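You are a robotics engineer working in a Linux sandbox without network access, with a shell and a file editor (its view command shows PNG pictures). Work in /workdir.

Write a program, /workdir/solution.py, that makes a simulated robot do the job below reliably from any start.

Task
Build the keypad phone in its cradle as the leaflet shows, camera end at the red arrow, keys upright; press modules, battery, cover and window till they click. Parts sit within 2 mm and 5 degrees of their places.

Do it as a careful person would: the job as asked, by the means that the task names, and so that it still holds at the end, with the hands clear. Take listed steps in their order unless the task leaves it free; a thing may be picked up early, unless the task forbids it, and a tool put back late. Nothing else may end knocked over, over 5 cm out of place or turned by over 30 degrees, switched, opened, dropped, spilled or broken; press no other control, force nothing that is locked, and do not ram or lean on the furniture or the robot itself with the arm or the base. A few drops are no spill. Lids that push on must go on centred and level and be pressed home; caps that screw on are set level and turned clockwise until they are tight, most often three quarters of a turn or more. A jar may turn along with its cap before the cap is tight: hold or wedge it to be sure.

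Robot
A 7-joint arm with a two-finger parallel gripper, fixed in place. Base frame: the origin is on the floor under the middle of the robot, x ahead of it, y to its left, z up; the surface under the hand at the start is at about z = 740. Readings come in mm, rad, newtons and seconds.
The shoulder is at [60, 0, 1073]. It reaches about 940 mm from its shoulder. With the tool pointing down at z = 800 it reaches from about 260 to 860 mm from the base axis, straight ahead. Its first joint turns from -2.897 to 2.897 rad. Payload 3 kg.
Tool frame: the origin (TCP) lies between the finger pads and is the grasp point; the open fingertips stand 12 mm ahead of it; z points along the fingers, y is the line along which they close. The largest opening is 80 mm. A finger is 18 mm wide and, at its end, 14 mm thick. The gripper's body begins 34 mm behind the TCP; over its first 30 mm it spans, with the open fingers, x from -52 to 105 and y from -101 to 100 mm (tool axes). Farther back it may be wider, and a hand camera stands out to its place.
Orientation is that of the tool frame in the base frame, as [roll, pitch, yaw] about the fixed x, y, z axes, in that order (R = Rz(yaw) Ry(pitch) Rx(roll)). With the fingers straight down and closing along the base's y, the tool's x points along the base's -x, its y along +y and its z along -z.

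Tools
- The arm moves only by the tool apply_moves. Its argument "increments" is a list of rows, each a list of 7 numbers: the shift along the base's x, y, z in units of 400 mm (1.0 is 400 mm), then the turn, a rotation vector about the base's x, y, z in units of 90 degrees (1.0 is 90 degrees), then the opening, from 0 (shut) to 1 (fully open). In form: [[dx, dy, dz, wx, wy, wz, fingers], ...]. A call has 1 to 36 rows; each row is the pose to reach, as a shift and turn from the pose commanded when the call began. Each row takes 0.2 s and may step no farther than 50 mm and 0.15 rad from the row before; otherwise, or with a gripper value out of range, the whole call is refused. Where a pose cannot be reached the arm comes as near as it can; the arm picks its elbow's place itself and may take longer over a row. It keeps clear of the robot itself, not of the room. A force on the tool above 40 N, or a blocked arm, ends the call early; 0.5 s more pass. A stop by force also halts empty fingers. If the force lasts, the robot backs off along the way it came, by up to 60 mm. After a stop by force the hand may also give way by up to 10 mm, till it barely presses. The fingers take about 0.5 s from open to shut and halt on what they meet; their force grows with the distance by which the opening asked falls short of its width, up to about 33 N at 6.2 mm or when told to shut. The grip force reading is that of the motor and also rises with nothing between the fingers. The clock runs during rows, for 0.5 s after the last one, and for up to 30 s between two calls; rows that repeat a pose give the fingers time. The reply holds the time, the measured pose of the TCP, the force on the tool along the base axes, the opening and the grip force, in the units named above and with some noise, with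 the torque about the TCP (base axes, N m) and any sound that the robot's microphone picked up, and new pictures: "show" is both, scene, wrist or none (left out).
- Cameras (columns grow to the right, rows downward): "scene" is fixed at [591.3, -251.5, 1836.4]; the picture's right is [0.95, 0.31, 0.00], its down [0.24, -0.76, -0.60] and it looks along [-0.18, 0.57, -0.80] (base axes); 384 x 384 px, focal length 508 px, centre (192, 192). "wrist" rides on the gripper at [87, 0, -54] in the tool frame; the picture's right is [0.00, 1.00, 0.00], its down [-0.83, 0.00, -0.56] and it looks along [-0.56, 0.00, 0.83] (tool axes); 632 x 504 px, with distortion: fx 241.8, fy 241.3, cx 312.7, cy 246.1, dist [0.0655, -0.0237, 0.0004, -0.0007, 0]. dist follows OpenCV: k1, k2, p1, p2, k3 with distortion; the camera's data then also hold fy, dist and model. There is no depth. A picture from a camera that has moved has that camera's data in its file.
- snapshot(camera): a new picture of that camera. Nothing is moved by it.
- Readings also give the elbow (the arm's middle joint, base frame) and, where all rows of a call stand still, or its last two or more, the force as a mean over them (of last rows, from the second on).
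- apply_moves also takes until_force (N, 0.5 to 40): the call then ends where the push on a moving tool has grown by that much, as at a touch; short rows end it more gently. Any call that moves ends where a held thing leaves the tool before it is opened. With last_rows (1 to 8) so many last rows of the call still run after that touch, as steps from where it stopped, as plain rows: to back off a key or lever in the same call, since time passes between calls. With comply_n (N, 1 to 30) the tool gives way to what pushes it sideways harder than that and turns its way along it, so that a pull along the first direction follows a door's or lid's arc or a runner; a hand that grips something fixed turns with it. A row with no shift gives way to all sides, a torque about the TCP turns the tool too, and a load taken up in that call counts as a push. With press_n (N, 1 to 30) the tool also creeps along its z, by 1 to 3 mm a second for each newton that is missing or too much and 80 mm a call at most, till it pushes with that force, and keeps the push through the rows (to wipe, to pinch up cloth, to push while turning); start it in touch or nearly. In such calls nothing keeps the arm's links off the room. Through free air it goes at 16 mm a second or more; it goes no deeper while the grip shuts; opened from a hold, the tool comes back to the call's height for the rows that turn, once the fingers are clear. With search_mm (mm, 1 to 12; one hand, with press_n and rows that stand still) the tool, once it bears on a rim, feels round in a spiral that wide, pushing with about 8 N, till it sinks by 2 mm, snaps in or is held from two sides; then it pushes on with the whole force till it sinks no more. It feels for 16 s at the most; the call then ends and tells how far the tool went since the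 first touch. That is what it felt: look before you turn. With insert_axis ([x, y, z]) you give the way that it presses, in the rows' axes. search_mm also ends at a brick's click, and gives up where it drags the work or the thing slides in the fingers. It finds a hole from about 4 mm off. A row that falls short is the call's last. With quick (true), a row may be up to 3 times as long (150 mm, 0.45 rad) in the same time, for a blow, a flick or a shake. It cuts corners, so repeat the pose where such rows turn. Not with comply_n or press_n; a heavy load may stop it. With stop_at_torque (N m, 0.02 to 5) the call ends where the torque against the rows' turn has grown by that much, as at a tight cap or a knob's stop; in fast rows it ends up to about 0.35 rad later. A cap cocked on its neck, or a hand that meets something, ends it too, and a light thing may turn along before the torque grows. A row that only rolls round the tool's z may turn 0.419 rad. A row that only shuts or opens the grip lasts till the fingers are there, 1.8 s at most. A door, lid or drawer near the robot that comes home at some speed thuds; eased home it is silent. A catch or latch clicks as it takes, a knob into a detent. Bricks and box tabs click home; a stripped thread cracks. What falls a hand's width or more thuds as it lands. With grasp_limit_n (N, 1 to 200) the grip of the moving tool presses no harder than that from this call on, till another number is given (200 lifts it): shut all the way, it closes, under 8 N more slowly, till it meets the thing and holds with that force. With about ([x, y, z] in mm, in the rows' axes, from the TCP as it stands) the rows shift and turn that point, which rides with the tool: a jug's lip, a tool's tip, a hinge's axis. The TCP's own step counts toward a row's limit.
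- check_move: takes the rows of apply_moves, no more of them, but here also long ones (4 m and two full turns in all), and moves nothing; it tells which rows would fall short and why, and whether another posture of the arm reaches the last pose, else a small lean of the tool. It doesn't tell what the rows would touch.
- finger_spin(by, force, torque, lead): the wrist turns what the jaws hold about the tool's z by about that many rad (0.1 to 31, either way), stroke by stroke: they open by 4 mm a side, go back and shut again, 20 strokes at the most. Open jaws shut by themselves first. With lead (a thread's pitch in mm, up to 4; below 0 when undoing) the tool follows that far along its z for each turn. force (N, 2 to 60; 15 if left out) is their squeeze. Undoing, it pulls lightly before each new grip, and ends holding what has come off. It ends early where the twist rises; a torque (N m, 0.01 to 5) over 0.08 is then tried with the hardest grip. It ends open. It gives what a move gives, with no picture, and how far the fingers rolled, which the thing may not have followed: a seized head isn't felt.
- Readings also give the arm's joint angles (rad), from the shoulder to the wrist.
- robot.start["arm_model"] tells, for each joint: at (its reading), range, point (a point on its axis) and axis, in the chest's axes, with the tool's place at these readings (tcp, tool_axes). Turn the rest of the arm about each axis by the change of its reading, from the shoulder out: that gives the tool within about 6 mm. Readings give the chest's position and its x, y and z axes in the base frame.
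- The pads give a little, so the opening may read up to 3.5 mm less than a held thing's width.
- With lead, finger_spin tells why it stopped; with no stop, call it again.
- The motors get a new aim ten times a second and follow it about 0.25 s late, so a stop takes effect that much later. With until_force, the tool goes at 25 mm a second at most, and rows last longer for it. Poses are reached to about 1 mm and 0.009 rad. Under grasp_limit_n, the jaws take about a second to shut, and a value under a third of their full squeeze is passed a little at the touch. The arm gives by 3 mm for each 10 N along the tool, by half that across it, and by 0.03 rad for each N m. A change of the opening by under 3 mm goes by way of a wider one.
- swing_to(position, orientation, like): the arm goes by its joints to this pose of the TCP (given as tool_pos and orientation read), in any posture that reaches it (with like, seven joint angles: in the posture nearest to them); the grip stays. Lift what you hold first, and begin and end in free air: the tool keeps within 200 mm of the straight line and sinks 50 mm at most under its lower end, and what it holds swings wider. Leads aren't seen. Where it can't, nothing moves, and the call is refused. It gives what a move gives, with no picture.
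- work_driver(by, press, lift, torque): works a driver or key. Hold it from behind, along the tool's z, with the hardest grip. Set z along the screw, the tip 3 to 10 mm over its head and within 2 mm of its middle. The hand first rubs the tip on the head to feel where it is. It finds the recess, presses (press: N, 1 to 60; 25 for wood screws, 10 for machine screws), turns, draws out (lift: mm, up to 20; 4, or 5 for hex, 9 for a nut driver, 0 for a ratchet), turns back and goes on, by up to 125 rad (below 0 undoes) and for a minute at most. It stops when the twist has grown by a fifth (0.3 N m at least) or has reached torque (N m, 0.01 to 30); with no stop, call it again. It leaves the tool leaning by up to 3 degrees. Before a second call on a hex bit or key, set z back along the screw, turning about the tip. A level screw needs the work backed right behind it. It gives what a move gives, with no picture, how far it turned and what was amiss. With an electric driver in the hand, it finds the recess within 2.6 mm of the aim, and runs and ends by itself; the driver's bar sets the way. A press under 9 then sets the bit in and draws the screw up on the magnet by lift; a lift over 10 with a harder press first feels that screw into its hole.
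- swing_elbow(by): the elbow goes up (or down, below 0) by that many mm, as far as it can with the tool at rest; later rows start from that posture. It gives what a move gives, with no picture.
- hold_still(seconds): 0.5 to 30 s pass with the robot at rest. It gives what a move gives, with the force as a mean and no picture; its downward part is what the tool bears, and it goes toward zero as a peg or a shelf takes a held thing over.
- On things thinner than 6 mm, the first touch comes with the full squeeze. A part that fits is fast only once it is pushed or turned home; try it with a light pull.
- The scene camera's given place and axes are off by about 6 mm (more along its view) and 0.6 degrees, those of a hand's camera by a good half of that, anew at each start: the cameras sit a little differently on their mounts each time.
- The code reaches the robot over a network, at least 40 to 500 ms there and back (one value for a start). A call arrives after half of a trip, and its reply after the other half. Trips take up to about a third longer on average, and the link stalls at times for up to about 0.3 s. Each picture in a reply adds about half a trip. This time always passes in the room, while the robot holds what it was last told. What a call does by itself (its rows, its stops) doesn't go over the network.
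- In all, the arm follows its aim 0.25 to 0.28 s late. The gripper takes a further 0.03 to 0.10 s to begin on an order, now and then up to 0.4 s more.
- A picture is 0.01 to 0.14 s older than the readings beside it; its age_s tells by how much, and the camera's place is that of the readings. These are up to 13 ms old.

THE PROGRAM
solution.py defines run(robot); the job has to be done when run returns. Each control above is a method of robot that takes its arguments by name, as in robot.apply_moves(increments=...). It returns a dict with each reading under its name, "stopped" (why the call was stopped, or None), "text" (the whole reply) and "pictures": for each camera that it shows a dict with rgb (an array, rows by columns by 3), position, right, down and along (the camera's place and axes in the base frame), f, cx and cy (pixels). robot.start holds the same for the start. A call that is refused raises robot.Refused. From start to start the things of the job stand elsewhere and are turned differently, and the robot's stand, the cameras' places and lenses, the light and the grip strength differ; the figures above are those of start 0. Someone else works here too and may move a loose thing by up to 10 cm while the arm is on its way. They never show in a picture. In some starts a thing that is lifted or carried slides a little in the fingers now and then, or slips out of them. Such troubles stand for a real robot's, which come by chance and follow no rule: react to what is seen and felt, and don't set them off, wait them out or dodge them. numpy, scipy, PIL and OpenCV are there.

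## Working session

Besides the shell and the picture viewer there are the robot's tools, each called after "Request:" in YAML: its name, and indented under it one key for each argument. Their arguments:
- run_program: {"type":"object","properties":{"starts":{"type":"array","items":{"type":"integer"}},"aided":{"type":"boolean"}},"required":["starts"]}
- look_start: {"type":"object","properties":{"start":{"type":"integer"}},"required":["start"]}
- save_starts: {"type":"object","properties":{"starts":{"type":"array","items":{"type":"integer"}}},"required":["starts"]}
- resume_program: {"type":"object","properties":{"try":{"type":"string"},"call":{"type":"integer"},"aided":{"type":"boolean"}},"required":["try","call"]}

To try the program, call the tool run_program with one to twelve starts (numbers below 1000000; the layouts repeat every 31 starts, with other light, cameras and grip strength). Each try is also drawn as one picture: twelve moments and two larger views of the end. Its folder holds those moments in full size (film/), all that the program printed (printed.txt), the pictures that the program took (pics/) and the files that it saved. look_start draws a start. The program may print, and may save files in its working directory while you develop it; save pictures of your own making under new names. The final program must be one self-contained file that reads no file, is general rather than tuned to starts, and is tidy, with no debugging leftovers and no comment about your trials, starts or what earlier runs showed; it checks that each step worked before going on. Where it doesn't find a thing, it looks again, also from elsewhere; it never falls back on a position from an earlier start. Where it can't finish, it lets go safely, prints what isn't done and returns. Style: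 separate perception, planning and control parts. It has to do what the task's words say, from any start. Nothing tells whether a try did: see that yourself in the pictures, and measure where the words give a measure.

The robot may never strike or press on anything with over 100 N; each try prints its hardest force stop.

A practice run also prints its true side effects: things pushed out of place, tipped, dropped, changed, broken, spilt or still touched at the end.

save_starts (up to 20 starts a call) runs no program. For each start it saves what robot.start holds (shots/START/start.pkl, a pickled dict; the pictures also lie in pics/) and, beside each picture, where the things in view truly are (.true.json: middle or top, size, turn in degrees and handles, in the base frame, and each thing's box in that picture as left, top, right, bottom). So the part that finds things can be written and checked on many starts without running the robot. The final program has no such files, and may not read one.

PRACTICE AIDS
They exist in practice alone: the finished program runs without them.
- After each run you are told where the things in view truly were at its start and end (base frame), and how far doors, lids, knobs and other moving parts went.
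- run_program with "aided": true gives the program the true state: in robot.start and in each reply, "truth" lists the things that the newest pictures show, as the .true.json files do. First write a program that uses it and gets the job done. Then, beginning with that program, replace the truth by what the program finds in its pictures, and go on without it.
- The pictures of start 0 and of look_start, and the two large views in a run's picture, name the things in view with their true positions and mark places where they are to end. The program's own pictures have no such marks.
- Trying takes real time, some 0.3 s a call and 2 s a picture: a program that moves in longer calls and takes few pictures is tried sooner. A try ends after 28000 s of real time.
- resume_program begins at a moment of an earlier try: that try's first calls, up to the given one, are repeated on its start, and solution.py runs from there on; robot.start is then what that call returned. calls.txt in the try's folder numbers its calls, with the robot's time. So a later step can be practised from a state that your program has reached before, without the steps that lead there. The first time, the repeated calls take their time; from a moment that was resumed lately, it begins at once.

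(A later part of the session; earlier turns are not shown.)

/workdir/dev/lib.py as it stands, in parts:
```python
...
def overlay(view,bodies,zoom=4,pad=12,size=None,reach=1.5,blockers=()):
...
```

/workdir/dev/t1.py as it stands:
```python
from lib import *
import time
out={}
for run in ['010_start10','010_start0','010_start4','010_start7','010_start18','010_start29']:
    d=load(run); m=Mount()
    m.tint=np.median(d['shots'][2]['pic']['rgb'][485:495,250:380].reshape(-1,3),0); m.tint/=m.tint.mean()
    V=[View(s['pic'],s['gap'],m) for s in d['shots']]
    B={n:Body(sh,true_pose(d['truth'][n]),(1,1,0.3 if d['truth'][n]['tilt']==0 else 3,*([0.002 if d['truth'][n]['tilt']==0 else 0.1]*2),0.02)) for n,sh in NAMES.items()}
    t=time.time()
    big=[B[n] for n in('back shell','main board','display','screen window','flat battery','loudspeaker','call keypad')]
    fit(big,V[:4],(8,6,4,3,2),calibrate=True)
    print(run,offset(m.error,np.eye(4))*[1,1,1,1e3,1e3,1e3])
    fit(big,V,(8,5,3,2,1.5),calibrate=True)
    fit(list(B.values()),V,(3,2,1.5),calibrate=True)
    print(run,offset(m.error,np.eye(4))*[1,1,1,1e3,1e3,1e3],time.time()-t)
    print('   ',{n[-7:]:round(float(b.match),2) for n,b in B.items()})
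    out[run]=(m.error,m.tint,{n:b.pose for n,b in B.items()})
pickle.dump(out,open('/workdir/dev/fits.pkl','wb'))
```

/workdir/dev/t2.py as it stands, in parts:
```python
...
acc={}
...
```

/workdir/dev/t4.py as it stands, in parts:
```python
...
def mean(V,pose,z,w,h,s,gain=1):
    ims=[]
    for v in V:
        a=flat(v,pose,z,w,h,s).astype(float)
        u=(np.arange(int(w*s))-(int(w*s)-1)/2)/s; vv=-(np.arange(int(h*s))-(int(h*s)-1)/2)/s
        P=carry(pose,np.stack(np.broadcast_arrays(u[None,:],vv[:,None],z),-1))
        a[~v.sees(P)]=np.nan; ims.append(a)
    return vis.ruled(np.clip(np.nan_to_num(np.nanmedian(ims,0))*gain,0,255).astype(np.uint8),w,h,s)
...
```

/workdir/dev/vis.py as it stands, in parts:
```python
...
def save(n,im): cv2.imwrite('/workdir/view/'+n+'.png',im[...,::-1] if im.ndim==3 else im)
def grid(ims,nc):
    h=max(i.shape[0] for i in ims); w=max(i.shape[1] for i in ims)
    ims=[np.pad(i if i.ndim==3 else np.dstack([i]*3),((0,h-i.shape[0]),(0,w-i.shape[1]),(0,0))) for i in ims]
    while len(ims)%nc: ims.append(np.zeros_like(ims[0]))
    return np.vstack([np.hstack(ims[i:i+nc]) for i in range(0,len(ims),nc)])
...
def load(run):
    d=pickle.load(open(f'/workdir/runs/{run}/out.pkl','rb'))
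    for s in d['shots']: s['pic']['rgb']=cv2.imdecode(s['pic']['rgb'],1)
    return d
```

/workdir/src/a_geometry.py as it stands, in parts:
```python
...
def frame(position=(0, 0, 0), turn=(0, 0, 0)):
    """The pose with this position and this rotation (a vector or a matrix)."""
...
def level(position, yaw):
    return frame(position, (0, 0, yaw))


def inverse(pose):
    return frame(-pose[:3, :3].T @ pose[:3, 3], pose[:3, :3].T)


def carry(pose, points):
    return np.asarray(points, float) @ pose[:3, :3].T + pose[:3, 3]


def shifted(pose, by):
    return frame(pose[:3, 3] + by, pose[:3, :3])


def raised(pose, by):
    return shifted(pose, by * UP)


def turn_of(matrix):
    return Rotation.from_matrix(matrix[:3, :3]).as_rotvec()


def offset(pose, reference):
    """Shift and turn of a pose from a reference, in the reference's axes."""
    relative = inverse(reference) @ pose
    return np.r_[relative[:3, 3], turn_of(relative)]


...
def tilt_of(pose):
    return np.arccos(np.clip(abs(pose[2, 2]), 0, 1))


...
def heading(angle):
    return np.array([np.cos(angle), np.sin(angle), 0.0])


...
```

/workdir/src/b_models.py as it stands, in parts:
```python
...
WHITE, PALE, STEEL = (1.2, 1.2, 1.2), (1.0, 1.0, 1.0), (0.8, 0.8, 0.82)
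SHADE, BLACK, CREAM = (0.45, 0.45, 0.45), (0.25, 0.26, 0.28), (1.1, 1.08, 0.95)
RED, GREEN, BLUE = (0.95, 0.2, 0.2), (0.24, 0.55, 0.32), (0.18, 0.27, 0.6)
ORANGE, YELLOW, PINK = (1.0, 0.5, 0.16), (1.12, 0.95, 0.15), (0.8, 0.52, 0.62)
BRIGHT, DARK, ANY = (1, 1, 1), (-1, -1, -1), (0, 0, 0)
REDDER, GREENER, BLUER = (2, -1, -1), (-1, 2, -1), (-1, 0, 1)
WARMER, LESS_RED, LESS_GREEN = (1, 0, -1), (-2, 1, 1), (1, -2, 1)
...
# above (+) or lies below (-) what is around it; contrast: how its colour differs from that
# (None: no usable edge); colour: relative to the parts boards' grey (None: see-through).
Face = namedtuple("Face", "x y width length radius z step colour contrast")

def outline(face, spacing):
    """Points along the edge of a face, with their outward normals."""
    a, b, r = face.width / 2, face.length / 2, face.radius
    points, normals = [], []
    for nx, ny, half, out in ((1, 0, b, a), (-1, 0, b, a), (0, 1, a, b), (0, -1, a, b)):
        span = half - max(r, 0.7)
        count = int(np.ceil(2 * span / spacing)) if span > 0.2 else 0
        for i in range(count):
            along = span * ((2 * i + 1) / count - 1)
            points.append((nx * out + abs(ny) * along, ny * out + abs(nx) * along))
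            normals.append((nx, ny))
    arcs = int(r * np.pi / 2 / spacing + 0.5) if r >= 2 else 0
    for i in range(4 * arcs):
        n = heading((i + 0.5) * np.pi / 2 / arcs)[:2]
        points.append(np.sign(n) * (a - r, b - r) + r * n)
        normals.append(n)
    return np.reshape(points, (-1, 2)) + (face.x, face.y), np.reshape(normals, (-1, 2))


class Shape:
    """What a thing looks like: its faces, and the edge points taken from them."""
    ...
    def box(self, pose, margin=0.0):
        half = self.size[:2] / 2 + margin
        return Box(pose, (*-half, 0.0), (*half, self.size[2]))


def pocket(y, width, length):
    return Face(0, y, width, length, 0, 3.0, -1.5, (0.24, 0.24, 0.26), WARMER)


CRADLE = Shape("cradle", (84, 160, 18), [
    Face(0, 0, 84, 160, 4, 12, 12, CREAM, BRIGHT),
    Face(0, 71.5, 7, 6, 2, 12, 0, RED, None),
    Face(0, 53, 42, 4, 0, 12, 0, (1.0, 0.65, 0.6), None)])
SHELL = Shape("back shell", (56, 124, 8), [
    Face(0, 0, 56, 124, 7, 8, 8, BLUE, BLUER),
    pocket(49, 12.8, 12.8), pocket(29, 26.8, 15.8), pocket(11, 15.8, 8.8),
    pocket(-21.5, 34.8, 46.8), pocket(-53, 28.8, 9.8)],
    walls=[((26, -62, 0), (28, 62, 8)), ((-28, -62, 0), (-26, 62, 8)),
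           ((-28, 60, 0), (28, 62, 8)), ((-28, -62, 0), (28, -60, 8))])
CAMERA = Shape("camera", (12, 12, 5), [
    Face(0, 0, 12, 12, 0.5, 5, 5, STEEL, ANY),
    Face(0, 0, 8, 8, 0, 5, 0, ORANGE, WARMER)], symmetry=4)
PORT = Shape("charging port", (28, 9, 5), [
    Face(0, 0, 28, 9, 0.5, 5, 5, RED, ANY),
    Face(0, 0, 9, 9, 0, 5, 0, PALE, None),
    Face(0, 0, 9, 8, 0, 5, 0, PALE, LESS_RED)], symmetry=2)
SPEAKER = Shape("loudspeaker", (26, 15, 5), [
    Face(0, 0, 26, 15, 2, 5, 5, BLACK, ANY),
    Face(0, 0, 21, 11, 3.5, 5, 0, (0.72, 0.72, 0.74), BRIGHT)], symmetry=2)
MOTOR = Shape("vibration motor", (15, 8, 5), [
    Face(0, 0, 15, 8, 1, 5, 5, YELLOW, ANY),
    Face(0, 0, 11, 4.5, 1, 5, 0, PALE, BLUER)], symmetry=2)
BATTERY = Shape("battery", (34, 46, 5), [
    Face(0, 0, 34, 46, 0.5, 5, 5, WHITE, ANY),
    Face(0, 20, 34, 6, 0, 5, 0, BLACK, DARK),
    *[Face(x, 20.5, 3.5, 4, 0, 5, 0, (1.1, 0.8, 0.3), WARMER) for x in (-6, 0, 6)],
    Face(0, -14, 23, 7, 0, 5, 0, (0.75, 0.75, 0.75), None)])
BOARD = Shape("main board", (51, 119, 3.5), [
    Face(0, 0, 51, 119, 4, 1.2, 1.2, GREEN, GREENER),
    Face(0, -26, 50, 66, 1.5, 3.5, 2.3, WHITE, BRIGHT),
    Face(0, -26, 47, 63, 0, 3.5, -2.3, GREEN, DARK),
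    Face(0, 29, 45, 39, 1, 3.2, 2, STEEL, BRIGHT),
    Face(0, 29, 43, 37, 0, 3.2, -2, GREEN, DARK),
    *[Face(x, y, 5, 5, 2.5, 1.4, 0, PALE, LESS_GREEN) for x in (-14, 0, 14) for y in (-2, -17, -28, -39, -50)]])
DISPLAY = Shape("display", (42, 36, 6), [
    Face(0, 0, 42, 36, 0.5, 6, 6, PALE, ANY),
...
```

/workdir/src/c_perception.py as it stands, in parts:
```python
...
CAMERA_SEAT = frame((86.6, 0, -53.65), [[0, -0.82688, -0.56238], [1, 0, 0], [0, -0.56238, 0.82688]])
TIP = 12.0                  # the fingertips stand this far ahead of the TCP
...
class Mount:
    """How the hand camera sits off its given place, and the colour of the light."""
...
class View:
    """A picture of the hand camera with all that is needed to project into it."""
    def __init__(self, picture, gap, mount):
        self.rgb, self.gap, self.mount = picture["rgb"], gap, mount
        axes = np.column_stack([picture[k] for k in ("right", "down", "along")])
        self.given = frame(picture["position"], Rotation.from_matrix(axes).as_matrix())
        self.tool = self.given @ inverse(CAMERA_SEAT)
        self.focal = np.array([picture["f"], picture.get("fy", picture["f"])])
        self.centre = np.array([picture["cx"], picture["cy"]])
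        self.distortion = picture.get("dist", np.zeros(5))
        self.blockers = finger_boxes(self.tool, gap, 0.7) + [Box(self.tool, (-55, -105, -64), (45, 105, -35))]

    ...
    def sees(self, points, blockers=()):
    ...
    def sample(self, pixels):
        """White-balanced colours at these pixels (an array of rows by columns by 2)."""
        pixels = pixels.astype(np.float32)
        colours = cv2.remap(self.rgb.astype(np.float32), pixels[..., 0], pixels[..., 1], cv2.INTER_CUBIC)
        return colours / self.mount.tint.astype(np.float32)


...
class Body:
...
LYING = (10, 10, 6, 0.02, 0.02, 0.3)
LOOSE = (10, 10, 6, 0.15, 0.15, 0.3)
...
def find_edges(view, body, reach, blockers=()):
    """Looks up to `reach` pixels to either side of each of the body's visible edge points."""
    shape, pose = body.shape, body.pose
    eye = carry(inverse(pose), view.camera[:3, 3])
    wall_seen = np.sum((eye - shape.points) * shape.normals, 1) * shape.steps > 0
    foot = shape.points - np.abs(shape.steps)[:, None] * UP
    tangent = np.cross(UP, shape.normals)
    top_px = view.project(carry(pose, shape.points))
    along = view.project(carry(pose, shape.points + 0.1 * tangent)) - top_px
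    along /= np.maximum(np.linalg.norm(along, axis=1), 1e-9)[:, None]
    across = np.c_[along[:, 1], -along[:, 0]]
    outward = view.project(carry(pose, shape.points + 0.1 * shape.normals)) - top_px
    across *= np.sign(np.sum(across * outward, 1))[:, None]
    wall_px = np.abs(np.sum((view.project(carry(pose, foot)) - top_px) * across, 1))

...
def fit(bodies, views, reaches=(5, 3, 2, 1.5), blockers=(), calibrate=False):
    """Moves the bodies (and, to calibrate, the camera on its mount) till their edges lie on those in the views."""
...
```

View /workdir/view/a.png

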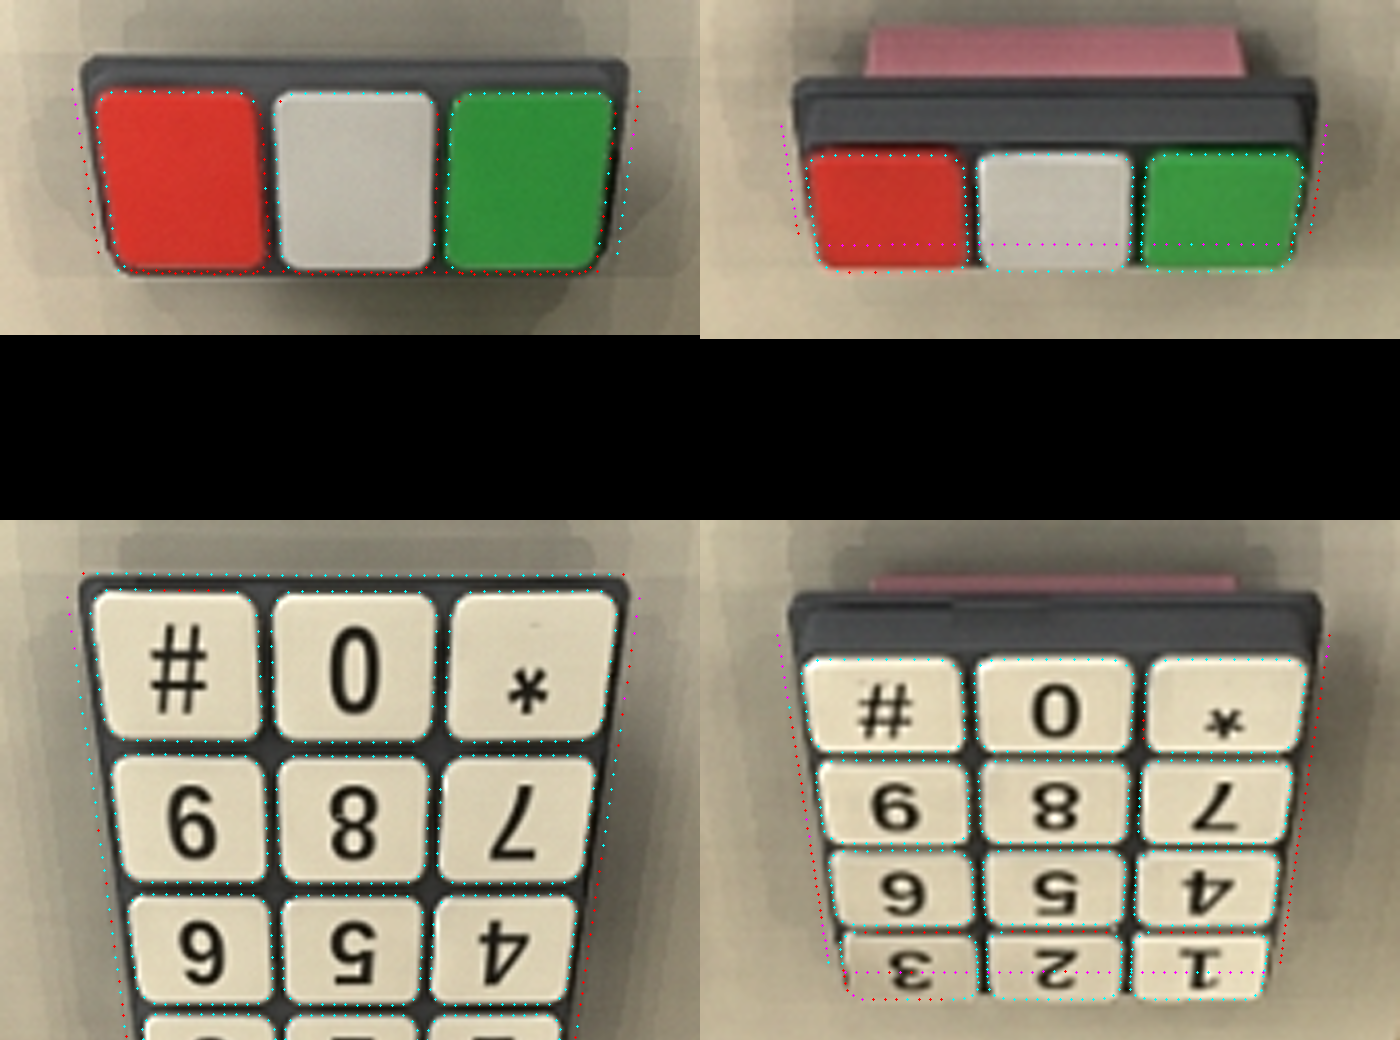

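```bash
cd /workdir; python3 - <<'E'
import re
s=open('src/b_models.py').read()
a=s.index('def pocket'); 
s=s[:a]+'''def pocket(y, width, length):
    return Face(0, y, width + 0.5, length + 0.5, 0, 3.0, -1.5, (0.24, 0.24, 0.26), WARMER)


CRADLE = Shape("cradle", (84, 164, 18), [
    Face(0, 0, 84, 164, 4, 12, 12, CREAM, BRIGHT),
    Face(0, 73, 8, 6, 2, 12, 0, RED, None),
    Face(0, 55.5, 42, 4, 0, 12, 0, (1.0, 0.65, 0.6), None)])
SHELL = Shape("back shell", (56, 124, 8), [
    Face(0, 0, 56, 124, 7, 8, 8, BLUE, BLUER),
    pocket(49, 12, 12), pocket(29, 26, 15), pocket(11, 15, 8), pocket(-21, 34, 46), pocket(-53, 28, 9)],
    walls=[((26, -62, 0), (28, 62, 8)), ((-28, -62, 0), (-26, 62, 8)),
           ((-28, 60, 0), (28, 62, 8)), ((-28, -62, 0), (28, -60, 8))])
CAMERA = Shape("camera", (12, 12, 5), [
    Face(0, 0, 12, 12, 0.5, 5, 5, STEEL, ANY),
    Face(0, 0, 8, 8, 0, 5, 0, ORANGE, WARMER)], symmetry=4)
PORT = Shape("charging port", (28, 9, 5), [
    Face(0, 0, 28, 9, 0.5, 5, 5, RED, ANY),
    Face(0, 0, 9, 9, 0, 5, 0, PALE, LESS_RED, "x")], symmetry=2)
SPEAKER = Shape("loudspeaker", (26, 15, 5), [
    Face(0, 0, 26, 15, 2, 5, 5, BLACK, ANY),
    Face(0, 0, 20.2, 10.7, 3.5, 5.1, 0, (0.72, 0.72, 0.74), BRIGHT)], symmetry=2)
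MOTOR = Shape("vibration motor", (15, 8, 5), [
    Face(0, 0, 15, 8, 1, 5, 5, YELLOW, ANY),
    Face(0, 0, 11, 4.4, 1, 5, 0, PALE, BLUER)], symmetry=2)
BATTERY = Shape("battery", (34, 46, 5), [
    Face(0, 0, 34, 46, 0.5, 5, 5, WHITE, ANY),
    Face(0, 20, 34, 6, 0, 5, 0, BLACK, DARK),
    *[Face(x, 20.6, 3.3, 4.1, 0, 5, 0, (1.1, 0.8, 0.3), WARMER) for x in (-6, 0, 6)],
    Face(0, -14, 23, 7, 0, 5, 0, (0.75, 0.75, 0.75), None)])
BOARD = Shape("main board", (51, 119, 3.5), [
    Face(0, 0, 51, 119, 4, 1.5, 1.5, GREEN, GREENER),
    Face(0, -25.4, 49.4, 65.6, 1.5, 3.5, 2, WHITE, BRIGHT),
    Face(0, -25.4, 46.6, 62.8, 0, 3.5, -2, GREEN, DARK),
    Face(0, 28.4, 45.2, 39.2, 1, 3.1, 1.6, STEEL, BRIGHT),
    Face(0, 28.4, 42.8, 36.8, 0, 3.1, -1.6, GREEN, DARK),
    *[Face(x, y, 5, 5, 2.5, 1.7, 0, PALE, LESS_GREEN) for x in (-14, 0, 14) for y in (-2, -17, -28, -39, -50)]])
DISPLAY = Shape("display", (42, 36, 6), [
    Face(0, 0, 42, 36, 0.5, 6, 6, PALE, ANY),
    Face(0, 0, 38, 32, 0, 6, 0, BLACK, DARK)], symmetry=2)
EARPIECE = Shape("earpiece", (16, 6, 5), [
    Face(0, 0, 16, 6, 1, 5, 5, (1.0, 0.42, 0.17), ANY),
    Face(0, 0, 10.9, 2.8, 1, 5.1, 0, BLACK, BLUER)], symmetry=2)
CALL_KEYS = Shape("call keypad", (46, 16, 9), [
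    Face(0, 0, 45, 16, 1, 8, 8, BLACK, None),
    Face(-14, 0, 13, 13.8, 2, 9, 0, (0.22, 0.66, 0.28), GREENER),
    Face(0, 0, 13, 13.8, 2, 9, 0, (0.9, 0.9, 0.92), BRIGHT),
    Face(14, 0, 13, 13.8, 2, 9, 0, RED, REDDER)])
NUMBER_KEYS = Shape("number keypad", (46, 45, 9), [
    Face(0, 0, 45, 45, 1, 8, 8, BLACK, None),
    *[Face(x, y, 12.9, 9.8, 2, 9, 0, (1.1, 1.1, 1.08), BRIGHT) for x in (-14, 0, 14) for y in (-16.5, -5.5, 5.5, 16.5)]])
COVER = Shape("front cover", (56, 124, 8.4), [
    Face(0, 0, 56, 124, 7, 8.4, 8.4, (0.95, 0.98, 1.05), ANY),
    Face(0, 28.5, 38.6, 32.8, 0, 8.4, -1.5, SHADE, DARK),
    Face(0, 28.5, 31, 25, 0, 0, 0, None, None),
    Face(0, -25.2, 43.2, 62.5, 0, 8.4, -1.5, SHADE, DARK),
    Face(0, -25.2, 36, 55, 0, 0, 0, None, None),
    Face(0, 53.5, 12, 2.4, 1, 8.4, 0, BLACK, DARK)])
WINDOW = Shape("screen window", (44, 38, 2), [
    Face(0, 0, 44, 38, 1, 2, 2, (0.18, 0.19, 0.2), DARK),
    Face(0, 0, 38.1, 32.2, 0, 2, 0, None, BRIGHT)], symmetry=2)


'''
s=s.replace('''# (None: no usable edge); colour: relative to the parts boards' grey (None: see-through).
Face = namedtuple("Face", "x y width length radius z step colour contrast")''','''# (None: no usable edge); colour: relative to the parts boards' grey (None: see-through);
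# sides: which of its sides show as edges.
Face = namedtuple("Face", "x y width length radius z step colour contrast sides", defaults=["xy"])''')
s=s.replace('''        count = int(np.ceil(2 * span / spacing)) if span > 0.2 else 0''','''        count = int(np.ceil(2 * span / spacing)) if span > 0.2 and "yx"[nx != 0] in face.sides else 0''')
open('src/b_models.py','w').write(s)

s=open('src/c_perception.py').read()
s=s.replace('''    usable &= view.sees(carry(pose, points), [*blockers, *(Box(pose, *wall) for wall in shape.walls)]) \\
        if not shape.walls else view.sees(carry(pose, points + 0.3 * (shape.steps > 0)[:, None] * shape.normals),
                                          [*blockers, *(Box(pose, *wall) for wall in shape.walls)])
''','''    just_outside = points + 0.3 * (shape.steps > 0)[:, None] * shape.normals
    usable &= view.sees(carry(pose, just_outside), [*blockers, *(Box(pose, *wall) for wall in shape.walls)])
''')
s=s.replace('''        colours = cv2.remap(self.rgb.astype(np.float32), pixels[..., 0], pixels[..., 1], cv2.INTER_CUBIC)
        return colours / self.mount.tint.astype(np.float32)''','''        colours = cv2.remap(self.fine, pixels[..., 0], pixels[..., 1], cv2.INTER_CUBIC)
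        return colours / (256 * self.mount.tint).astype(np.float32)''')
s=s.replace('''        self.rgb, self.gap, self.mount = picture["rgb"], gap, mount
''','''        self.rgb, self.gap, self.mount = picture["rgb"], gap, mount
        self.fine = self.rgb.astype(np.uint16) * 256
''')
open('src/c_perception.py','w').write(s)
E
cd dev; python3 - <<'E'
s=open('t1.py').read()
s=s.replace("    fit(big,V,(8,5,3,2,1.5),calibrate=True)\n","    fit(big[:2]+big[3:4]+big[5:],V,(8,5,3,2,1.5),calibrate=True)\n    B['flat battery'].pose=B['flat battery'].prior\n")
open('t1.py','w').write(s)
E
python3 t1.py; python3 t2.py 'back shell' 'main board' 'front cover' 'flat battery' | cut -c1-170 | grep -v '5, 5)'
```

```text
010_start10 [1.05 1.   7.45 3.11 0.16 6.42]
010_start10 [-0.31  1.53  7.23  0.41  0.95  5.84] 12.0477454662323
    {'k shell': 0.67, 'n board': 0.81, ' keypad': 0.88, 'ng port': 0.8, 'battery': 0.91, 'n motor': 0.85, 'speaker': 0.94, ' camera': 0.81, 'display': 0.55, 'arpiece': 0.77, 't cover': 0.91, ' window': 0.97}
010_start0 [-0.43 -0.47 -3.2   1.59 -4.5   2.33]
010_start0 [ 0.26 -1.06 -3.57 -0.32 -3.26  2.41] 12.932106733322144
    {'k shell': 0.83, 'n board': 0.66, ' keypad': 0.88, 'ng port': 0.79, 'battery': 0.9, 'n motor': 0.83, 'speaker': 0.9, ' camera': 0.78, 'display': 0.84, 'arpiece': 0.8, 't cover': 0.9, ' window': 0.96}
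010_start4 [ 1.25  3.91  3.98  1.03  2.87 -7.03]
010_start4 [ 0.89  3.09  3.8   2.03  3.95 -6.72] 12.629279613494873
    {'k shell': 0.84, 'n board': 0.81, ' keypad': 0.9, 'ng port': 0.82, 'battery': 0.92, 'n motor': 0.88, 'speaker': 0.94, ' camera': 0.9, 'display': 0.92, 'arpiece': 0.83, 't cover': 0.78, ' window': 0.96}
010_start7 [ 0.29  3.48  0.93 -5.69  1.87 -1.09]
010_start7 [-0.28  2.64  0.73 -7.58  2.83 -1.59] 11.53330373764038
    {'k shell': 0.91, 'n board': 0.76, ' keypad': 0.86, 'ng port': 0.87, 'battery': 0.95, 'n motor': 0.86, 'speaker': 0.93, ' camera': 0.9, 'display': 0.91, 'arpiece': 0.9, 't cover': 0.95, ' window': 0.97}
010_start18 [-1.11  6.44 -0.46 -2.16 -8.99  0.05]
010_start18 [-1.27  6.23 -0.58 -3.67 -9.18  0.28] 11.545447587966919
    {'k shell': 0.83, 'n board': 0.81, ' keypad': 0.85, 'ng port': 0.83, 'battery': 0.9, 'n motor': 0.68, 'speaker': 0.93, ' camera': 0.88, 'display': 0.93, 'arpiece': 0.87, 't cover': 0.94, ' window': 0.94}
010_start29 [ 1.56 -2.04 -5.76 -8.01 -3.83  0.62]
010_start29 [ 0.83 -1.4  -5.52 -7.14 -2.93  0.83] 11.918464422225952
    {'k shell': 0.86, 'n board': 0.6, ' keypad': 0.9, 'ng port': 0.81, 'battery': 0.85, 'n motor': 0.85, 'speaker': 0.93, ' camera': 0.76, 'display': 0.81, 'arpiece': 0.76, 't cover': 0.81, ' window': 0.9}
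back shell
   0 (0, 0, 56, 124)  | +x -0.05 ~0.17 100% | -x +0.06 ~0.18 100% | +y +0.03 ~0.14 100% | -y -0.10 ~0.14 100% | c -0.07 ~0.16 100%  dz +0.16
   1 (0, 49, 12.5, 12.5)  | +x +0.01 ~0.12 100% | -x -0.20 ~0.24 100% | +y -0.35 ~0.30 97% | -y -0.10 ~0.21 99%  dz +0.17
   2 (0, 29, 26.5, 15.5)  | +x -0.02 ~0.12 100% | -x -0.17 ~0.28 100% | +y -0.12 ~0.24 100% | -y -0.09 ~0.16 99%  dz +0.16
   3 (0, 11, 15.5, 8.5)  | +x -0.03 ~0.11 100% | -x -0.15 ~0.20 100% | +y -0.18 ~0.19 100% | -y -0.10 ~0.14 100%  dz +0.17
   4 (0, -21, 34.5, 46.5)  | +x -0.03 ~0.11 100% | -x -0.20 ~0.21 100% | +y -0.22 ~0.17 100% | -y -0.06 ~0.11 100%  dz +0.01
   5 (0, -53, 28.5, 9.5)  | +x -0.08 ~0.11 100% | -x -0.17 ~0.22 100% | +y -0.11 ~0.17 100% | -y -0.25 ~0.22 100%  dz +0.06
main board
   0 (0, 0, 51, 119)  | +x -0.10 ~0.13 60% | -x -0.11 ~0.20 41% | +y -0.48 ~0.45 89% | -y +0.00 ~0.09 94% | c -0.41 ~0.24 79%  dz -0.01
   1 (0, -25.4, 49.4, 65.6)  | +x -0.05 ~0.10 100% | -x -0.03 ~0.08 100% | +y -0.00 ~0.16 100% | -y -0.09 ~0.06 100%  dz +0.14
   2 (0, -25.4, 46.6, 62.8)  | +x -0.00 ~0.07 100% | -x -0.16 ~0.10 100% | +y -0.05 ~0.12 100% | -y -0.11 ~0.10 100%  dz -0.05
   3 (0, 28.4, 45.2, 39.2)  | +x +0.11 ~0.09 100% | -x +0.08 ~0.09 93% | +y +0.05 ~0.12 100% | -y +0.04 ~0.04 100%  dz +0.06
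   4 (0, 28.4, 42.8, 36.8)  | +x +0.05 ~0.10 100% | -x +0.08 ~0.17 100% | +y -0.01 ~0.02 100% | -y +0.14 ~0.12 100%  dz -0.06
front cover
   0 (0, 0, 56, 124)  | +x +0.01 ~0.10 96% | -x +0.05 ~0.11 98% | +y +0.09 ~0.12 98% | -y -0.00 ~0.15 98% | c -0.08 ~0.13 97%  dz -0.01
   1 (0, 28.5, 38.6, 32.8)  | +x +0.05 ~0.10 100% | -x +0.10 ~0.13 100% | +y +0.01 ~0.07 100% | -y +0.14 ~0.14 99%  dz +0.01
   3 (0, -25.2, 43.2, 62.5)  | +x +0.02 ~0.08 100% | -x +0.01 ~0.11 92% | +y +0.00 ~0.10 98% | -y +0.04 ~0.09 100%  dz +0.12
   5 (0, 53.5, 12, 2.4)  | +y -0.04 ~0.11 100% | -y +0.11 ~0.12 100%  dz +0.03
flat battery
   0 (0, 0, 34, 46)  | +x +0.01 ~0.10 100% | -x +0.00 ~0.08 100% | +y -0.04 ~0.12 100% | -y -0.01 ~0.06 100%  dz -0.02
   1 (0, 20, 34, 6)  | +x -0.01 ~0.09 100% | -x +0.30 ~0.27 100% | +y -0.02 ~0.12 100% | -y -0.10 ~0.11 100%  dz +0.04
   2 (-6, 20.6, 3.3, 4.1)  | +x -0.05 ~0.11 100% | -x -0.01 ~0.10 100% | +y +0.13 ~0.09 100% | -y -0.03 ~0.10 100%  dz +0.01
   3 (0, 20.6, 3.3, 4.1)  | +x -0.02 ~0.11 100% | -x +0.00 ~0.12 100% | +y +0.13 ~0.12 100% | -y -0.02 ~0.08 100%  dz +0.04
   4 (6, 20.6, 3.3, 4.1)  | +x -0.00 ~0.12 100% | -x -0.03 ~0.12 100% | +y +0.11 ~0.10 100% | -y -0.00 ~0.10 100%  dz +0.06
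```

```bash
cd /workdir/dev; cat >> t2.py <<'E'
if 'back shell' in names:
  for faces in ([0],[1,2,3,4,5]):
    X=[];y=[]
    for f in faces:
      for j,side in enumerate(('+x','-x','+y','-y')):
        for a in acc[('back shell',f,side)]:
            if a[2]>0: X.append([*np.eye(4)[j],a[1]*(1-a[4]),a[1]*a[4],a[4]]); y.append(a[0])
    X=np.array(X);y=np.array(y);w=np.ones(len(y))
    for _ in range(10):
        c=np.linalg.solve(X.T@(w[:,None]*X)+1e-2*np.eye(7),X.T@(w*y)); w=1/(1+((y-X@c)/.2)**2)
    print(faces,c,np.median(abs(y-X@c)))
E
python3 t2.py 'back shell' | tail -2
cat > t8.py <<'E'
from lib import *
F=pickle.load(open('/workdir/dev/fits.pkl','rb'))
ims=[]
for run in ['010_start7','010_start4']:
    err,tint,poses=F[run]
    d=load(run); m=Mount(); m.error=err; m.tint=tint
    for s in [s for s in d['shots'] if s['tag']=='back shell']:
        v=View(s['pic'],s['gap'],m); v.rgb=np.clip(v.rgb*2.,0,255).astype(np.uint8)
        ims.append(overlay(v,[Body(SHELL,poses['back shell'],LYING)],size=780))
save('a',grid(ims,2))
E
python3 t8.py
```

```text
[0] [-0.01 -0.02 -0.06 -0.09  0.17 -0.01 -0.1 ] 0.1600558211667618
[1, 2, 3, 4, 5] [ 0.04  0.09  0.   -0.02  0.1  -0.22 -0.19] 0.14302426879289776
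```

View /workdir/view/a.png

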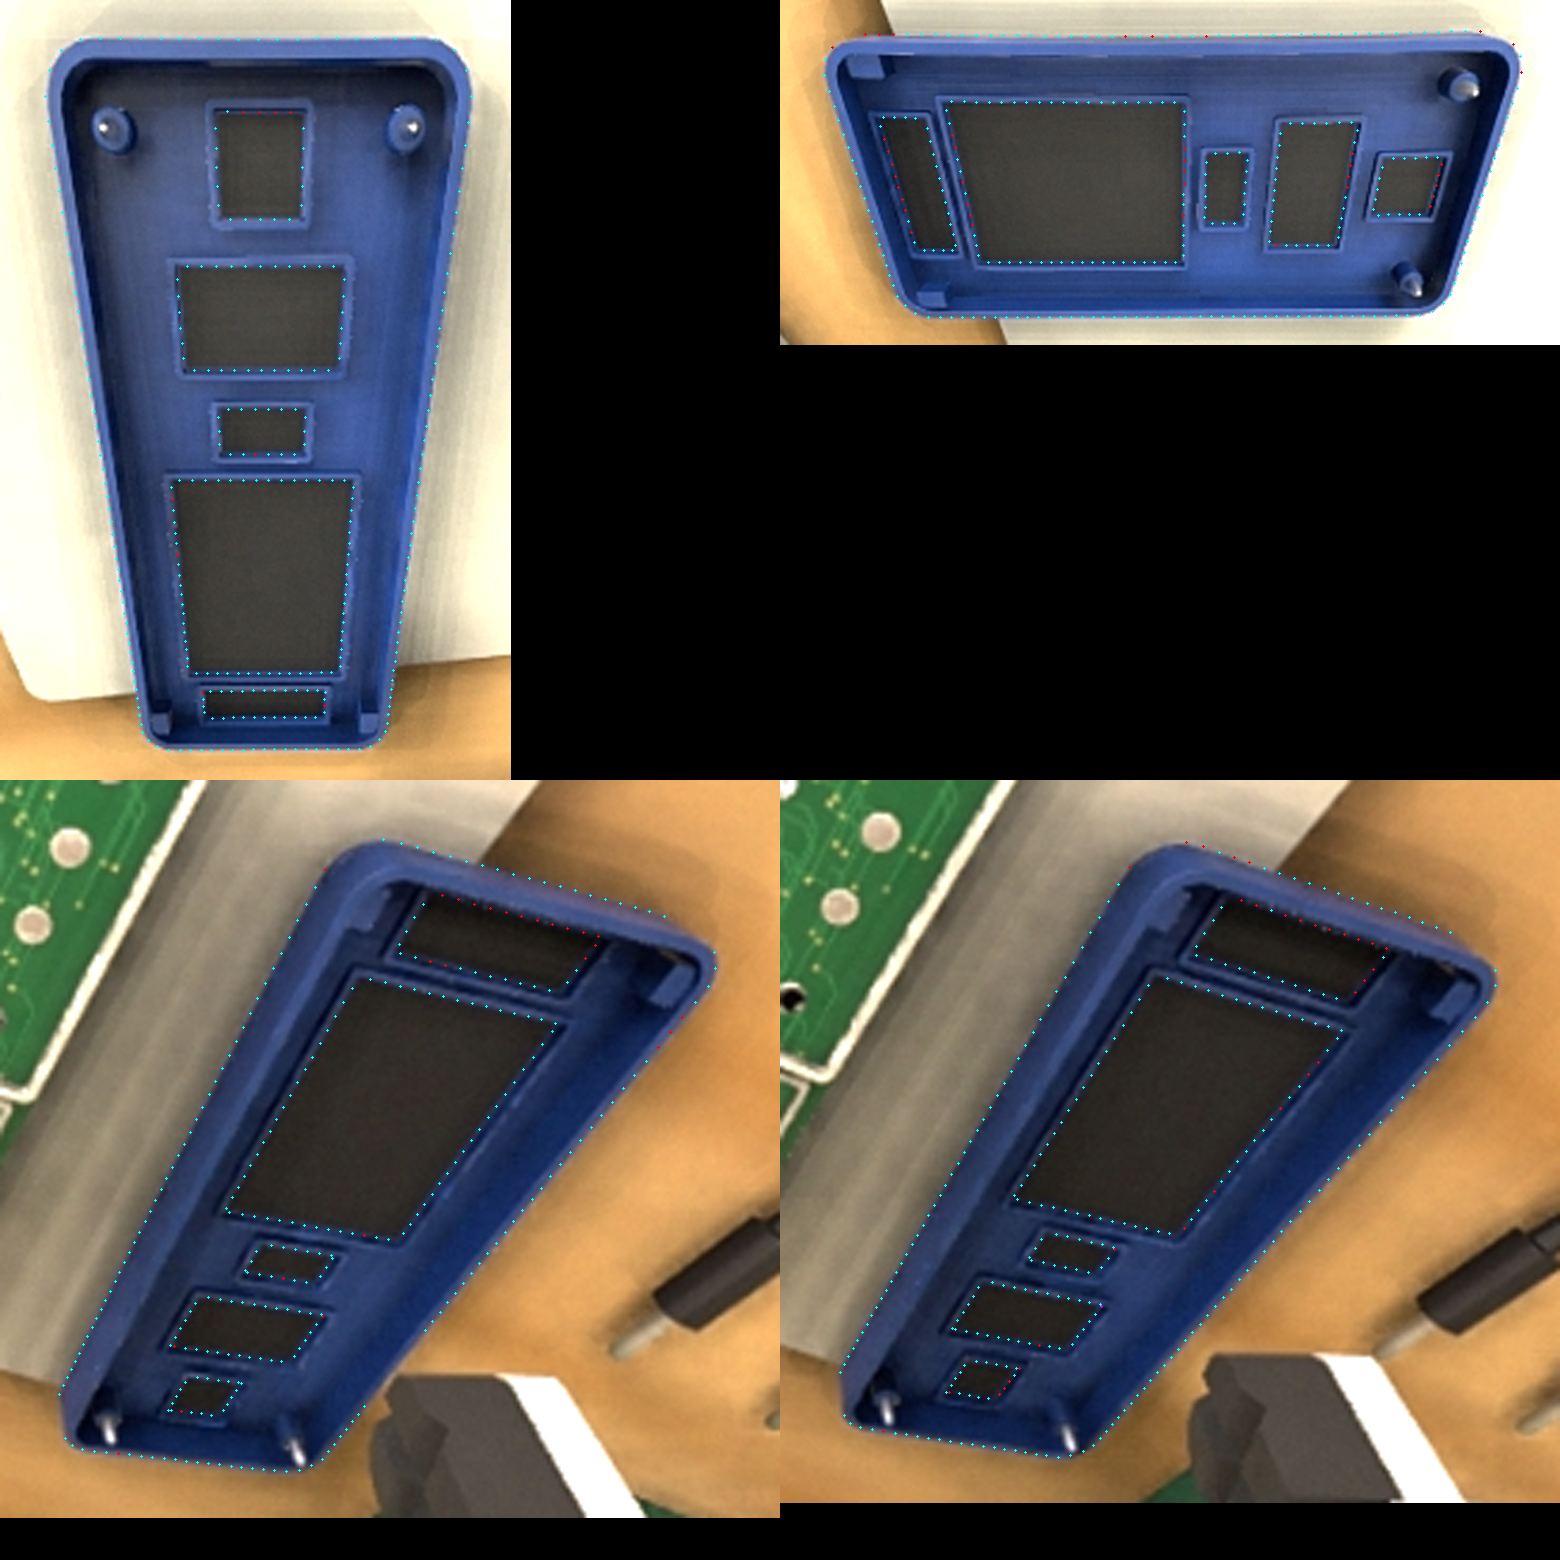

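```bash
cd /workdir; python3 - <<'E'
s=open('src/b_models.py').read()
s=s.replace("return Face(0, y, width + 0.5, length + 0.5, 0, 3.0, -1.5, (0.24, 0.24, 0.26), WARMER)","return Face(0, y, width + 0.55, length + 0.55, 0, 3.0, -1.8, (0.24, 0.24, 0.26), WARMER)")
s=s.replace("Face(0, 0, 56, 124, 7, 8, 8, BLUE, BLUER),","Face(0, 0, 55.9, 123.9, 7, 8, 8, BLUE, BLUER),")
s=s.replace("Face(0, 0, 51, 119, 4, 1.5, 1.5, GREEN, GREENER),","Face(0, 0, 50.8, 118.6, 4, 1.5, 1.5, GREEN, None),")
open('src/b_models.py','w').write(s)
s=open('src/c_perception.py').read()
s=s.replace("    foot = shape.points - np.abs(shape.steps)[:, None] * UP\n","    foot = shape.points - np.abs(shape.steps)[:, None] * UP - 0.2 * (shape.steps < 0)[:, None] * shape.normals\n")
open('src/c_perception.py','w').write(s)
E
cat > src/f_arm.py <<'E'
# ======================================================================================
# Control
# ======================================================================================

class Arm:
    """The robot, moved by absolute poses of its tool."""

    def __init__(self, robot):
        self.robot, self.mount = robot, Mount()
        self.bias = np.zeros(3)
        self.opening = min(robot.start["finger_gap"], 80.0)
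        self.clicks = 0
        self.read(robot.start)

    def read(self, reply):
        """Takes in a reply.  The tool's pose is kept in the frame in which the hand camera's place is given."""
        self.reply, self.gap, self.view = reply, reply["finger_gap"], None
        self.joints = np.array(reply["joint angles"])
        self.force = np.array(reply.get("mean force") or reply["contact_force"], float)
        self.clicks += "click" in reply["text"].lower()
        self.halted = bool(reply.get("stopped")) or "out of reach" in reply["text"]
        picture = (reply.get("pictures") or {}).get("wrist")
        if picture is None:
            self.tool = frame(reply["tool_pos"] + self.bias, Rotation.from_euler("xyz", reply["orientation"]).as_matrix())
        else:
            self.view = View(picture, self.gap, self.mount)
            self.tool, self.bias = self.view.tool, self.view.tool[:3, 3] - reply["tool_pos"]

    def rows_to(self, poses):
        return [[*((pose[:3, 3] - self.tool[:3, 3]) / 400).tolist(),
                 *(turn_of(pose[:3, :3] @ self.tool[:3, :3].T) / (np.pi / 2)).tolist(),
                 float(np.clip(self.opening / 80, 0, 1))] for pose in poses]

    def move(self, *waypoints, step=40.0, turn=0.13, opening=None, rest=0, look=False, **options):
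        """Goes through the waypoints in straight lines; tells whether nothing halted it."""
        if opening is not None:
            self.opening = opening
        poses, here = [], self.tool
        for there in waypoints or [here]:
            shift, spin = there[:3, 3] - here[:3, 3], turn_of(there[:3, :3] @ here[:3, :3].T)
            count = max(1, int(np.ceil(max(np.linalg.norm(shift) / step, np.linalg.norm(spin) / turn))))
            poses += [frame(here[:3, 3] + shift * k, frame(turn=spin * k)[:3, :3] @ here[:3, :3])
                      for k in np.arange(1, count + 1) / count]
            here = there
        poses += [here] * max(rest, look)
        while poses:
            batch, poses = poses[:36], poses[36:]
            shown = {"show": "wrist"} if look and not poses else {}
            self.read(self.robot.apply_moves(increments=self.rows_to(batch), **shown, **options))
            if self.halted:
                return False
        return True

    def glide(self, *waypoints, step=4.0, **options):
        """Like move, but with the compliant controller, whose short steps land more exactly."""
        return self.move(*waypoints, step=step, comply_n=30, **options)

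    def look(self, *waypoints, **options):
        self.move(*waypoints, look=True, **options)
        if self.view is None:
            self.move(look=True)
        return self.view

    def settle(self, target, tolerance=0.12, tries=5):
        """Brings the tool to rest on the target.  Tiny steps are not followed, so each try is a small hop."""
        for _ in range(tries):
            error = offset(self.tool, target)
            if np.hypot(*error[:2]) < tolerance and abs(error[2]) < 2 * tolerance and abs(error[5]) < tolerance / 40:
                return True
            above = self.tool[2, 3] - target[2, 3]
            self.glide(*([] if above > 1.5 else [raised(target, 2.0)]), target, rest=1)
        return False


E
cat > dev/debug.py <<'E'
import pickle, time
np.set_printoptions(precision=2,suppress=True,linewidth=160)
NAMES={'back shell':SHELL,'main board':BOARD,'number keypad':NUMBER_KEYS,'call keypad':CALL_KEYS,'charging port':PORT,'flat battery':BATTERY,'vibration motor':MOTOR,'loudspeaker':SPEAKER,'square camera':CAMERA,'display':DISPLAY,'earpiece':EARPIECE,'front cover':COVER,'screen window':WINDOW}
def true_pose(t): return level([*t['centre'][:2],t['foot_top_z'][0]+(0 if t['tilt']==0 else 3)],deg(t['yaw']))
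def six(v): return '[%.2f %.2f %.2f | %.1f %.1f %.1f]'%tuple(np.array(v)*[1,1,1,1e3,1e3,1e3])
def down(position,yaw,lean=0.0):
    x=heading(yaw); z=-UP
    return frame(position,np.column_stack([x,np.cross(z,x),z]))@frame(turn=(0,lean,0))
class Spy:
    def __init__(s,robot): s.r=robot; s.start=robot.start; s.n=0; s.T={}; s.note(robot.start); s.Refused=robot.Refused; s.verbose=False
    def note(s,r):
        for t in r.get('truth') or []: s.T[t['name']]=t
    def __getattr__(s,name):
        f=getattr(s.r,name)
        def call(**k):
            r=f(**k); s.n+=1; s.note(r)
            if name!='check_move':
                extra=[l for l in r['text'].split('\n') if not any(l.startswith(p) for p in ('time_s','tool_pos','orientation','contact_force','moment','finger_gap','gripper_force','joint','elbow','chest','mean force'))]
                extra=[l for l in extra if l.strip() and 'picture' not in l.lower()[:12] and '.png' not in l]
                if extra or r['stopped']: print('   #%d'%s.n,r['stopped'],' / '.join(extra)[:300])
            return r
        return call
E
cat > dev/e1.py <<'E'
def tr(robot,n):
    t=robot.T[n]; return t['centre'],t['yaw'],t['tilt'],t['foot_top_z']
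def run(robot):
    robot=Spy(robot); arm=Arm(robot); T=robot.T
    def over(c,h,head,lean):
        R=down((0,0,0),head+np.pi,deg(lean)); return arm.look(shifted(R,np.array([c[0],c[1],745+h])-carry(R,CAMERA_SEAT[:3,3])))
    cr=level((417.7,487.2,740),deg(-45)); head=deg(45)
    V=[over(carry(cr,(u,-30,0)),270,head,16) for u in (0,-210,210)]
    arm.mount.tint=np.median(V[0].rgb[485:495,250:380].reshape(-1,3),0); arm.mount.tint/=arm.mount.tint.mean()
    B={sh:Body(sh,true_pose(T[n]),(1,1,0.7 if T[n]['tilt']==0 else 3,*([0.002 if T[n]['tilt']==0 else 0.1]*2),0.02)) for n,sh in NAMES.items()}
    B[CRADLE]=Body(CRADLE,cr,(2,2,.7,.002,.002,.02))
    big=[B[s] for s in (SHELL,BOARD,WINDOW,CRADLE,SPEAKER,CALL_KEYS)]
    fit(big,V,(8,6,4,3,2),calibrate=True); print(six(offset(arm.mount.error,np.eye(4))))
    for a in (90,0,-90):
        P=down(carry(cr,(0,0,110)),head+np.pi+deg(a)); V.append(arm.look(P@frame((-60,0,0))))
    fit(big,V,(4,3,2),calibrate=True); fit(list(B.values()),V,(3,2,1.5),calibrate=True); print(six(offset(arm.mount.error,np.eye(4))))
    print({s.name:(round(b.match,2),round(b.pose[2,3],2)) for s,b in B.items()})
    cr=B[CRADLE].pose
    # touch
    P=down(carry(cr,(0,0,12+TIP+4)),head+np.pi); arm.move(raised(P,20),P,opening=10,rest=2); f0=arm.force.copy()
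    for dz in (-2,-3.5,-4.5,-5.5,-6.5):
        arm.move(raised(P,dz),step=1,rest=3); print('touch',carry(inverse(cr),arm.tool[:3,3])-(0,0,24),arm.force-f0)
    arm.move(raised(P,30))
    def grip_pose(x,y,tip,phi): return down((x,y,tip+TIP),deg(phi))
    def study(b,G,opening,extra=(),hover=8):
        t=b.pose@G
        A=arm.look(raised(arm.tool,max(0,t[2,3]+25-arm.tool[2,3])),raised(t@frame((-65,0,0)),25),opening=opening)
        b.spread=np.array(LYING) if tilt_of(b.pose)<0.01 else np.array(LOOSE); b.prior=b.pose; fit([b],[A],(4,3,2))
        t=b.pose@G
        Bv=arm.look(raised(t,25),raised(t,hover)); fit([b],[A,Bv],(3,2,1.5))
        return A,Bv
    def pick(sh,G,width,force=15):
        b=B[sh]; study(b,G,width+6); print('pick',sh.name,b.pose[:3,3],round(b.match,2))
        t=b.pose@G; arm.glide(raised(t,4)); arm.glide(t,rest=2); print('  at',six(offset(arm.tool,t)),arm.force)
        arm.move(opening=0,grasp_limit_n=force,rest=6); print('  shut',arm.gap,arm.reply['gripper_force'],arm.force,six(offset(arm.tool,t)))
        held=inverse(arm.tool)@b.pose
        v=arm.look(raised(arm.tool,20),step=8)
        h=Body(sh,v.tool@held,(1,1,.15,.02,.02,.05)); fit([h],[v],(3,2,1.5)); print('  held',six(offset(h.pose,v.tool@held)),round(h.match,2),arm.gap)
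        return inverse(v.tool)@h.pose
    def place(sh,held,base,seat,width,above,fixed=()):
        t=base.pose@seat@inverse(held)
        A=arm.look(raised(arm.tool,max(0,t[2,3]+25-arm.tool[2,3])),raised(t@frame((-65,0,0)),25),step=25)
        base.prior=base.pose; base.spread=np.array((2,2,1,.005,.005,.02))
        blk=lambda v:[sh.box(v.tool@held,.5)]
        A.blockers+=blk(A); fit([base],[A],(4,3,2))
        t=base.pose@seat@inverse(held)
        v=arm.look(raised(t,25),raised(t,10),step=25)
        h=Body(sh,v.tool@held,(1,1,.15,.02,.02,.05)); fit([h],[v],(3,2,1.5)); print('  held',six(offset(h.pose,v.tool@held)),round(h.match,2),arm.gap)
        held=inverse(v.tool)@h.pose
        v.blockers+=blk(v); fit([base],[A,v],(3,2,1.5)); print('  base',base.pose[:3,3],round(base.match,2))
        t=base.pose@seat@inverse(held)
        arm.glide(raised(t,6),rest=2); f0=arm.force.copy()
        ok=arm.settle(raised(t,max(above,2.3))); print('  hover',ok,six(offset(arm.tool@held,base.pose@seat)),arm.force-f0)
        if above<2:
            arm.glide(raised(t,above),step=.7,rest=3); print('  down',six(offset(arm.tool@held,base.pose@seat)),arm.force-f0)
        arm.move(opening=width+3,rest=3); print('  open',arm.gap,arm.force-f0)
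        Bv=arm.look(raised(arm.tool,10),step=4); A=arm.look(raised(t,25),raised(t@frame((-65,0,0)),25))
        b=Body(sh,base.pose@seat,(2,2,2,.2,.2,.1)); fit([b],[A,Bv],(3,2,1.5)); print('  lies',six(offset(b.pose,base.pose@seat)),round(b.match,2),tr(robot,[k for k,s in NAMES.items() if s is sh][0]))
        B[sh]=b
    def press(sh,base,seat,P):
        t=base.pose@P; arm.move(raised(t,15),raised(t,3),opening=0,rest=4); f0=arm.force.copy()
        for dz in (0,-1,-2,-3,-4.5,-6,-7.5):
            arm.move(raised(t,dz),step=.7,rest=3); print('  press',dz,carry(inverse(t),arm.tool[:3,3]),arm.force-f0,arm.clicks)
        Bv=arm.look(raised(t,10),step=4,opening=30); A=arm.look(raised(t,25),raised(t@frame((-65,0,0)),25))
        b=Body(sh,base.pose@seat,(2,2,2,.2,.2,.1)); fit([b,base],[A,Bv],(3,2,1.5)); print('  lies',six(offset(b.pose,base.pose@seat)),round(b.match,2))
    held=pick(SHELL,grip_pose(0,0,3,270),56,25); place(SHELL,held,B[CRADLE],frame((0,0,12)),56,-.3)
    print('CALL',robot.n)
    S=B[SHELL]
    held=pick(CAMERA,grip_pose(0,-8,2.5,270),12); place(CAMERA,held,S,frame((0,49,1.2)),12,-.3); press(CAMERA,S,frame((0,49,1.2)),grip_pose(0,42,6.2,270))
    print('CALL',robot.n)
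    held=pick(PORT,grip_pose(0,0,3.7,270),28); place(PORT,held,S,frame((0,-53,1.2)),28,3.4); press(PORT,S,frame((0,-53,1.2)),grip_pose(0,-48,6.2,270))
    pickle.dump((arm.mount.error,arm.mount.tint,{s.name:b.pose for s,b in B.items()}),open('state.pkl','wb'))
E
cat src/*.py dev/debug.py dev/e1.py > solution.py; python3 -c "import solution"
```

```text
(no output)
```

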